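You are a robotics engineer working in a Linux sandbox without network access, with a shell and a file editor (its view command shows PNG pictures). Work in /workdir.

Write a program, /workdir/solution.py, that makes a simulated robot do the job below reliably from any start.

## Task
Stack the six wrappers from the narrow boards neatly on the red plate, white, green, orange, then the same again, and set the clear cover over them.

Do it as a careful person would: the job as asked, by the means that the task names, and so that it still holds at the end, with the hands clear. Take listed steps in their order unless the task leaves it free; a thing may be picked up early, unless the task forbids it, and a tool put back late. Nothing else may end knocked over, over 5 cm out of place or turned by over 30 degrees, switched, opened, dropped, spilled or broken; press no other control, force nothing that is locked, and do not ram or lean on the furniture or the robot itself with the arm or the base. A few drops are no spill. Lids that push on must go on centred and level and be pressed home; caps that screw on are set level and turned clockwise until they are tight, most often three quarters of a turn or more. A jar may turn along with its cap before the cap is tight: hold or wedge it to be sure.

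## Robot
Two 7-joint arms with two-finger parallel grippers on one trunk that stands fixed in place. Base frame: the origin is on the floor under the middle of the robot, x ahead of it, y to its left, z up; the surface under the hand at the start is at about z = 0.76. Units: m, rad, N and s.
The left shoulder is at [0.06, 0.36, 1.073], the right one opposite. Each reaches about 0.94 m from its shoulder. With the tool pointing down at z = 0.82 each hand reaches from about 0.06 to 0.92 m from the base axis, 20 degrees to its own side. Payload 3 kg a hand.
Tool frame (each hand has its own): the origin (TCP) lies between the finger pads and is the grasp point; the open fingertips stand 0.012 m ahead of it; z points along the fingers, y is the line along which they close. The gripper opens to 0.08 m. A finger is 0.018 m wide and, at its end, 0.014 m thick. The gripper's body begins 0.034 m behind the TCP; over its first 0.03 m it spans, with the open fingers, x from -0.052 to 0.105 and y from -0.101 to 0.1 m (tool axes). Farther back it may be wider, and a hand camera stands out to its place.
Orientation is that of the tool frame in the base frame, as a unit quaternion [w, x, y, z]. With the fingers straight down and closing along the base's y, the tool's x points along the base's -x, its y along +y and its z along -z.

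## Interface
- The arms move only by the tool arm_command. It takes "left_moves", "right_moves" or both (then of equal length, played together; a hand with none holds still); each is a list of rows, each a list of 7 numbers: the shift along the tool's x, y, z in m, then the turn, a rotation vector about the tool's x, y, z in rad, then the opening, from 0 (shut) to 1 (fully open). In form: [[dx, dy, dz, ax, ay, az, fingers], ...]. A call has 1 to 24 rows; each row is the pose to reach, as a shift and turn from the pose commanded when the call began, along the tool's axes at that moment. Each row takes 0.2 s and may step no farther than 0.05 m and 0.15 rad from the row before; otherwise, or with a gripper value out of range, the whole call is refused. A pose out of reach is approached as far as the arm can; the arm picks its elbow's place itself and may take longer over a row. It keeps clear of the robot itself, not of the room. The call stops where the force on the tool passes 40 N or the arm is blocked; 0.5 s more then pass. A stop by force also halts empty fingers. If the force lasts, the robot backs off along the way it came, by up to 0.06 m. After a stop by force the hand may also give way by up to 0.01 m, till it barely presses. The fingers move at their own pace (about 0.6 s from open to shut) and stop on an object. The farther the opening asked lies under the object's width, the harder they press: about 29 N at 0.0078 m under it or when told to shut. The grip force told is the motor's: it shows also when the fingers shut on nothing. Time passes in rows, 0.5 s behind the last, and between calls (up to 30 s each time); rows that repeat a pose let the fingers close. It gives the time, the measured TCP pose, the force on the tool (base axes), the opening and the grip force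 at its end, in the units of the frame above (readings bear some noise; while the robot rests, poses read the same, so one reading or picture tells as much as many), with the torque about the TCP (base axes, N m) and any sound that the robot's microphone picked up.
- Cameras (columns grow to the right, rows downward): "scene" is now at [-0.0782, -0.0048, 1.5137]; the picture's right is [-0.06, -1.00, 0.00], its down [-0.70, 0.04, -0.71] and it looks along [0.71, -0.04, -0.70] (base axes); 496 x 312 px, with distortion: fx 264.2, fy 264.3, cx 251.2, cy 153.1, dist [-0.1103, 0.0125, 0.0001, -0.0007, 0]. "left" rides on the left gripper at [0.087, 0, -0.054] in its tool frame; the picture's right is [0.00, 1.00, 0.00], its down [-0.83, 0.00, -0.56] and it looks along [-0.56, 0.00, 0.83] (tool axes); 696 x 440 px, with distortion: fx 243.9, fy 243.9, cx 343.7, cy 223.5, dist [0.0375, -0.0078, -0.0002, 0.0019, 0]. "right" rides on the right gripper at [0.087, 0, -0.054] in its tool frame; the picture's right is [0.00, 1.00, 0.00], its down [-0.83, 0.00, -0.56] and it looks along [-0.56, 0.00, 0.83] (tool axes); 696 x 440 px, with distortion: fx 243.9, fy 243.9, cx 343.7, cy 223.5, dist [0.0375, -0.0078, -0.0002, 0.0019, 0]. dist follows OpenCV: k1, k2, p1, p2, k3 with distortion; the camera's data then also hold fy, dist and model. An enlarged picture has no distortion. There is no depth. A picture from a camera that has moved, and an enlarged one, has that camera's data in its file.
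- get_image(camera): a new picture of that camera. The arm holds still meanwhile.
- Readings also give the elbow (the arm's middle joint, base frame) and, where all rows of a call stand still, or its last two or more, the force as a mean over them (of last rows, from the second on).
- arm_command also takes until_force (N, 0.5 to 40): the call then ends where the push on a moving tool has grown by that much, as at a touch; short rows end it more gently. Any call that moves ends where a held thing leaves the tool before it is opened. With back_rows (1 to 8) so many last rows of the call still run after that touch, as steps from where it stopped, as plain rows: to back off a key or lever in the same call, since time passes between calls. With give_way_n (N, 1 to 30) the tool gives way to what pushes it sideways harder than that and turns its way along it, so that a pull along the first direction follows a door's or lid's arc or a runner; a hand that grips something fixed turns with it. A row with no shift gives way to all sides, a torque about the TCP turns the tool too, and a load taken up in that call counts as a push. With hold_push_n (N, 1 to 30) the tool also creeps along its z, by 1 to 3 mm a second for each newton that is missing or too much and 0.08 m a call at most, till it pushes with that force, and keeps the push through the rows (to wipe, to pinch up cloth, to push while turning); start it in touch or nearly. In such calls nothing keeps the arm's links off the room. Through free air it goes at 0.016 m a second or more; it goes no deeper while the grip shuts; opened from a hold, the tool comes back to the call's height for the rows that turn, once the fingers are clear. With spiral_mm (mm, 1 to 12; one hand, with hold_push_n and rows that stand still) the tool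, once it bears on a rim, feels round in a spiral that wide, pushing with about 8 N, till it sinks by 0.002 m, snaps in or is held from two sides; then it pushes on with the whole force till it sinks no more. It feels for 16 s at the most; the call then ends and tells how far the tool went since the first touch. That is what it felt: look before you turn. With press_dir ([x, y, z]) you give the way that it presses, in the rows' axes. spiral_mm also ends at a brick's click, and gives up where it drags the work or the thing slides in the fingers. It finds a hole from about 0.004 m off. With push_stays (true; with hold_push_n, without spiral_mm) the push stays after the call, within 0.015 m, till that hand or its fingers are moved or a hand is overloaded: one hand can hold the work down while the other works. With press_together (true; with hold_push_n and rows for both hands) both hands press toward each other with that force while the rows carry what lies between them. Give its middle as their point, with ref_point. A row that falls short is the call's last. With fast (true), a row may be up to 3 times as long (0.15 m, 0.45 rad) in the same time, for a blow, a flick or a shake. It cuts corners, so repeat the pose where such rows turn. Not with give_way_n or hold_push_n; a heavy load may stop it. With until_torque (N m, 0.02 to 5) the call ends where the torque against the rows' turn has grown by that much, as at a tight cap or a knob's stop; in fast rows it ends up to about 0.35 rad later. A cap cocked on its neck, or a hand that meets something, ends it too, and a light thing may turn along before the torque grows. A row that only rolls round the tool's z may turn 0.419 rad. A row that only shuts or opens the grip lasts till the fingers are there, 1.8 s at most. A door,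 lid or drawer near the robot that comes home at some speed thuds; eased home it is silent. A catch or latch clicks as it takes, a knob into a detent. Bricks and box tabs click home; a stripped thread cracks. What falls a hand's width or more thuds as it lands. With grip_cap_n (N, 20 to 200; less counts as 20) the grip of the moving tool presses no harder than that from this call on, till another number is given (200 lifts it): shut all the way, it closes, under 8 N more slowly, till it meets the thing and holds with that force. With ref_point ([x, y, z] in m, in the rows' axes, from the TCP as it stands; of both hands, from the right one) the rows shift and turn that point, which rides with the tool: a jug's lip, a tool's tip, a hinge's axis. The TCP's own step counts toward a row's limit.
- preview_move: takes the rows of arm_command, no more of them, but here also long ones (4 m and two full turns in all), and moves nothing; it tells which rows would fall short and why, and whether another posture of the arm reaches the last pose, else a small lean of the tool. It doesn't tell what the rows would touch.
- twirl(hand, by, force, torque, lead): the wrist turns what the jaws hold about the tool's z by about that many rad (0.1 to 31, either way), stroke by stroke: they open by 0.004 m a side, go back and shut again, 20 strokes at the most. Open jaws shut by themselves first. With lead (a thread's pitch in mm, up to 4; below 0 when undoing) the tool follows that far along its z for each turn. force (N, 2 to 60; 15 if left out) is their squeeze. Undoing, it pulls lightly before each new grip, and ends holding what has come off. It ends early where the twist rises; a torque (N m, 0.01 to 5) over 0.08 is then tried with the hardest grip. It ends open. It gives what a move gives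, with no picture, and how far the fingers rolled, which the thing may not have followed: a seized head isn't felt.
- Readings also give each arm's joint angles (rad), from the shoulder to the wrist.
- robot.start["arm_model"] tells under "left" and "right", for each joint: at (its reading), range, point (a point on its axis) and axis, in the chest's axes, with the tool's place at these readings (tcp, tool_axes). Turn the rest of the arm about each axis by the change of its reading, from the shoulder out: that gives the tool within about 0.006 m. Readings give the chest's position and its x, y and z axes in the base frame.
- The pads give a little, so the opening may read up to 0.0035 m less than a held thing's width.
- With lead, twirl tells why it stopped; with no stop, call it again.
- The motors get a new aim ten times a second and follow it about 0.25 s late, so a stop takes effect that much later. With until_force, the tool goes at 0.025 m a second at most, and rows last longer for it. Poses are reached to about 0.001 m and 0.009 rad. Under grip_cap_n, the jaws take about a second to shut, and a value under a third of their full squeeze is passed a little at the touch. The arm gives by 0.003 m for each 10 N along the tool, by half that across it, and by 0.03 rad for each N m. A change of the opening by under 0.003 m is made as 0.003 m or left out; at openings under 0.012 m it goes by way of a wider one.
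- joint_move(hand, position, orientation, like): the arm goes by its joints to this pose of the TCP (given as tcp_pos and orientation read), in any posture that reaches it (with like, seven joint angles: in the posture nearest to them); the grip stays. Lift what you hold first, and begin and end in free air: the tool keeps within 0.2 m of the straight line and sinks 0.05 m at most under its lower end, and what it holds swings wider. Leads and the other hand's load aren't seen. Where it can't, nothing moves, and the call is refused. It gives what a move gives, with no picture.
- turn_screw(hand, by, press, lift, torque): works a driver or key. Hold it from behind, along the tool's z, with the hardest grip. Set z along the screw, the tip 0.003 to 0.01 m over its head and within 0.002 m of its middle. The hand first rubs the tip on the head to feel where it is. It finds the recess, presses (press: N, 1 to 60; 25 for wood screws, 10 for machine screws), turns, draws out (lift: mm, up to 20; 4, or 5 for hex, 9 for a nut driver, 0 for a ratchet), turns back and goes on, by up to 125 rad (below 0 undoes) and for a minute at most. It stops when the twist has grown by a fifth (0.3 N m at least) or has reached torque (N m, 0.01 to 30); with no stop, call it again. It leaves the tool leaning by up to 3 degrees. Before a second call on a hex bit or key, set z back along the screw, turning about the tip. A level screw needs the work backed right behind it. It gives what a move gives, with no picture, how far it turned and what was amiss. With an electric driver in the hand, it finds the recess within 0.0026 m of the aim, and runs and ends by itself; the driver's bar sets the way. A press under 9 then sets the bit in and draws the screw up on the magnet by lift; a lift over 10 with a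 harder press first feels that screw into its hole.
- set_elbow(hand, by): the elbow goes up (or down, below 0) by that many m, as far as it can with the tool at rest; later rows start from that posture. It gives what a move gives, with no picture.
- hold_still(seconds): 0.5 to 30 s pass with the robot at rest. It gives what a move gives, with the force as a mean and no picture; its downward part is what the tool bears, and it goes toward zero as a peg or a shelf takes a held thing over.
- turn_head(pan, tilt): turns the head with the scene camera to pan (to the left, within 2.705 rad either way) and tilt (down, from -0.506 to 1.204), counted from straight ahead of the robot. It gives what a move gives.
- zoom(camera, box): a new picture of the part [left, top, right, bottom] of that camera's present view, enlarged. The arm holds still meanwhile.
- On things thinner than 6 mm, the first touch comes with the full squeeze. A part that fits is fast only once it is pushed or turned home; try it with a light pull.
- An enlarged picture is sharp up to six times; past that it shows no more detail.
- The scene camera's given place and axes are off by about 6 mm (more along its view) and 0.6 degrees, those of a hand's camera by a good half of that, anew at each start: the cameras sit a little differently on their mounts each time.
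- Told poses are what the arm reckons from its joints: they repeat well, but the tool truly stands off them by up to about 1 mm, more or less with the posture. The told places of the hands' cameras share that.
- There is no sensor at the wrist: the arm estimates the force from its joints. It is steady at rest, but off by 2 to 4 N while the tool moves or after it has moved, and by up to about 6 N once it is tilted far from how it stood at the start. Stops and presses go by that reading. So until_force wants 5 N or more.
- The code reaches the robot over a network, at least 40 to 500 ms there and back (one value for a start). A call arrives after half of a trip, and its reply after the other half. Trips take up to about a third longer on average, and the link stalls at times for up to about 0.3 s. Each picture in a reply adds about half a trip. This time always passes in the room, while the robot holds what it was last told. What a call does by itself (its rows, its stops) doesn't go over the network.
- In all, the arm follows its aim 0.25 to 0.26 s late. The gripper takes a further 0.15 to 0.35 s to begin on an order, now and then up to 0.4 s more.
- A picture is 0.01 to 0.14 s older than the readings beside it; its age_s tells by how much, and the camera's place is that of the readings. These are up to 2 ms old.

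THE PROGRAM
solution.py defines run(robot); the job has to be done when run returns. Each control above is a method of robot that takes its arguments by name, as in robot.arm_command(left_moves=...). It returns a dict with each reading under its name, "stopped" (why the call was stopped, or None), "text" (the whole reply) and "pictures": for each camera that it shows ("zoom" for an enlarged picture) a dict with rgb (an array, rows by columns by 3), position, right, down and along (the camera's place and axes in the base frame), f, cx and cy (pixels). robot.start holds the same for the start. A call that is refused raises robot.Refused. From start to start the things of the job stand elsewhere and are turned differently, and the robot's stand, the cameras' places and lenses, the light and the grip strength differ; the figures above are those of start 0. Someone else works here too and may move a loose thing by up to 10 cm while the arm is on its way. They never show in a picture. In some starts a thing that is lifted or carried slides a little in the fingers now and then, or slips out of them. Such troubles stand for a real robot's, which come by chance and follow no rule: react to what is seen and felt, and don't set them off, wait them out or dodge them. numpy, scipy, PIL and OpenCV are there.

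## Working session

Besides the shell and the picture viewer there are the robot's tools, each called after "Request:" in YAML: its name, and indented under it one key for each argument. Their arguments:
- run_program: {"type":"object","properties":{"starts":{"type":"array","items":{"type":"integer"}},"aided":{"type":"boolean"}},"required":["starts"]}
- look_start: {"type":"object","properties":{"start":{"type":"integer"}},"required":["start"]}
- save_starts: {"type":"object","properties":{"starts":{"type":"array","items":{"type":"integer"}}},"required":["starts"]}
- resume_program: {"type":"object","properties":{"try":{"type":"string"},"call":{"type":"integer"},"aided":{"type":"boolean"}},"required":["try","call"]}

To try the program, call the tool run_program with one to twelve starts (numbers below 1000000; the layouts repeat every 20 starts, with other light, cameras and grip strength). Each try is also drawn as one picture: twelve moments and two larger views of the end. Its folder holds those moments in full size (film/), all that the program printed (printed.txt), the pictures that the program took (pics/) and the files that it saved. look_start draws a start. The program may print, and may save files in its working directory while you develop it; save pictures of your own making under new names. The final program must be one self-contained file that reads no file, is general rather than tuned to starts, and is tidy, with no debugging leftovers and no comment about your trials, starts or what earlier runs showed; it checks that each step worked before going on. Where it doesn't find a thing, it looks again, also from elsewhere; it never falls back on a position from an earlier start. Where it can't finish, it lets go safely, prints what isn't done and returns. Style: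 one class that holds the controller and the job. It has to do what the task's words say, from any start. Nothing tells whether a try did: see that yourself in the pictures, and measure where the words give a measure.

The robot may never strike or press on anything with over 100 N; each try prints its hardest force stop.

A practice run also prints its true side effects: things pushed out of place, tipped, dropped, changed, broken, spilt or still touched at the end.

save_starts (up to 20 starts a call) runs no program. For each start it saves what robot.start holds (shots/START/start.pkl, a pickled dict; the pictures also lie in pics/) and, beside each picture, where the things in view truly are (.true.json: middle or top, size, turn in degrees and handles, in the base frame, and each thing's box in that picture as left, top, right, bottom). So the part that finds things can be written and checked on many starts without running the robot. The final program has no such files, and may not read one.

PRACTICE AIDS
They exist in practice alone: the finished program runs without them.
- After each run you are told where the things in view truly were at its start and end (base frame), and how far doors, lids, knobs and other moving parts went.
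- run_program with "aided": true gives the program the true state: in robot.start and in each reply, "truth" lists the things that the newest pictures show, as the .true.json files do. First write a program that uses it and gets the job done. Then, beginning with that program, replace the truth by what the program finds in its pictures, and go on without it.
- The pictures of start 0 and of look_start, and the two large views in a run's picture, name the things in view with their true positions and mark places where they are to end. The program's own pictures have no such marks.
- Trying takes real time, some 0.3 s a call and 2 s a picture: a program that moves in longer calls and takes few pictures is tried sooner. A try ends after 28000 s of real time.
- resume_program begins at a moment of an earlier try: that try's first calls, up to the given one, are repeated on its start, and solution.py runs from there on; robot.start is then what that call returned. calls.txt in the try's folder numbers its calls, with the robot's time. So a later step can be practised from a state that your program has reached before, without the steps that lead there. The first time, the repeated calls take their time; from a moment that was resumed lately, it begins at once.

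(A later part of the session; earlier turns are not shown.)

View /workdir/pics/end037.png

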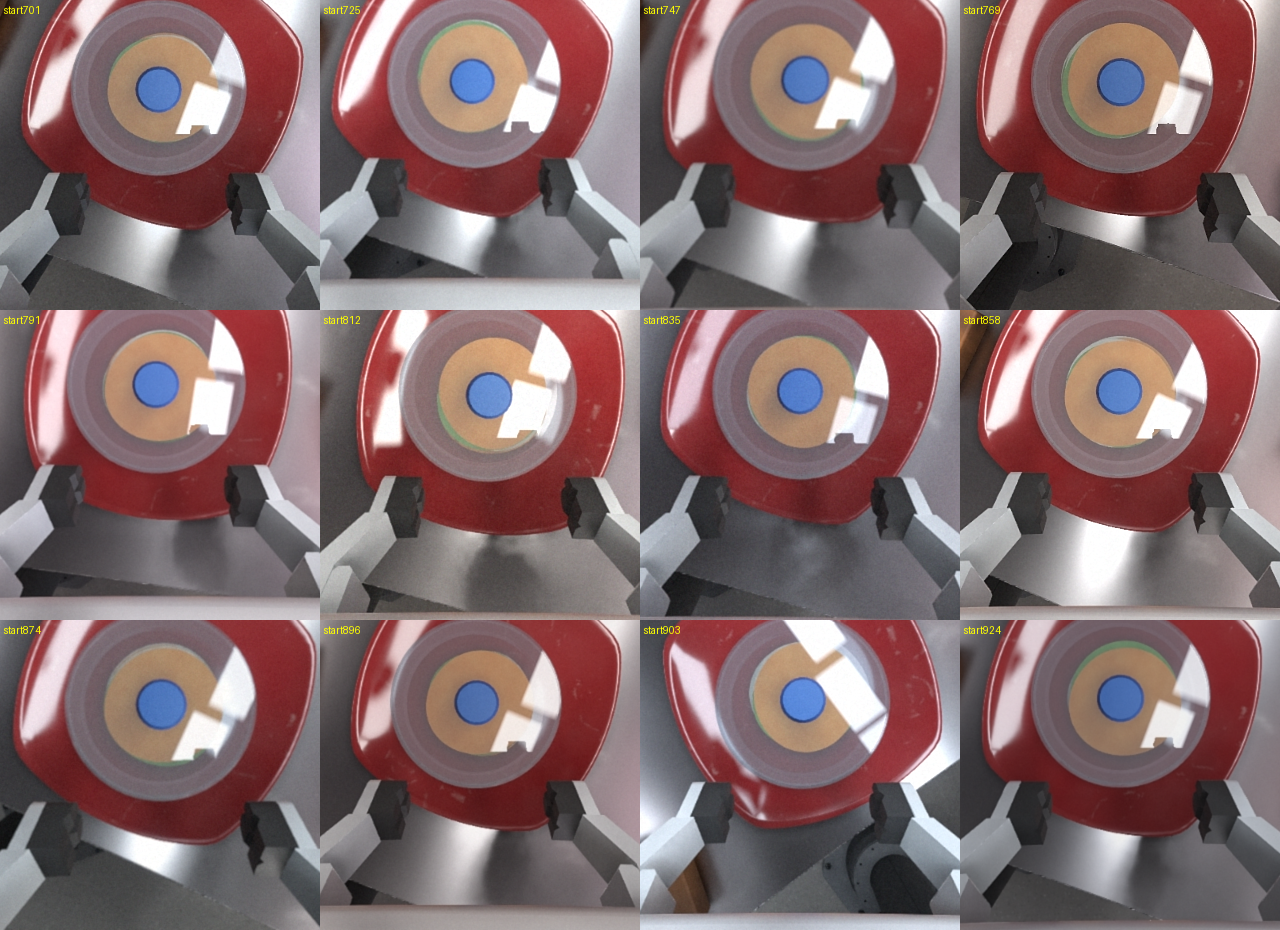

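```bash
cd /workdir && ls -la solution.py && wc -l solution.py && python -c "import ast;t=ast.parse(open('solution.py').read());print([(type(n).__name__,n.name) for n in t.body if hasattr(n,'name')])" && grep -nE "open\(|imread|imwrite|pickle|truth|np\.load|np\.save" solution.py; ls -la pics/end037.png
```

```text
-rw-r--r-- 1 agent agent 40605 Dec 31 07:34 solution.py
758 solution.py
[('ClassDef', 'WrapperJob'), ('FunctionDef', 'run')]
-rw-r--r-- 1 agent agent 1658865 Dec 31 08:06 pics/end037.png
```

View /workdir/pics/end037.png

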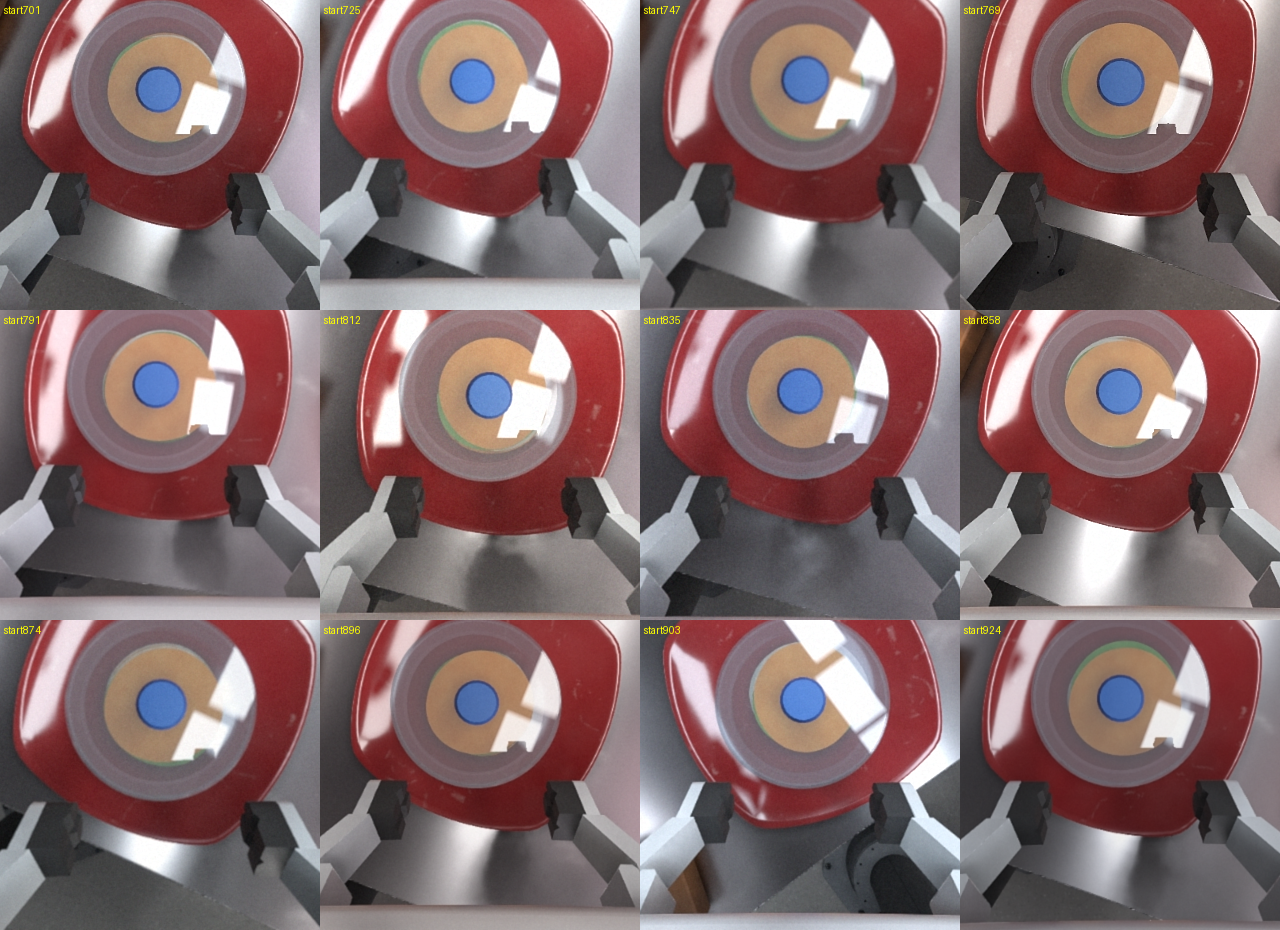

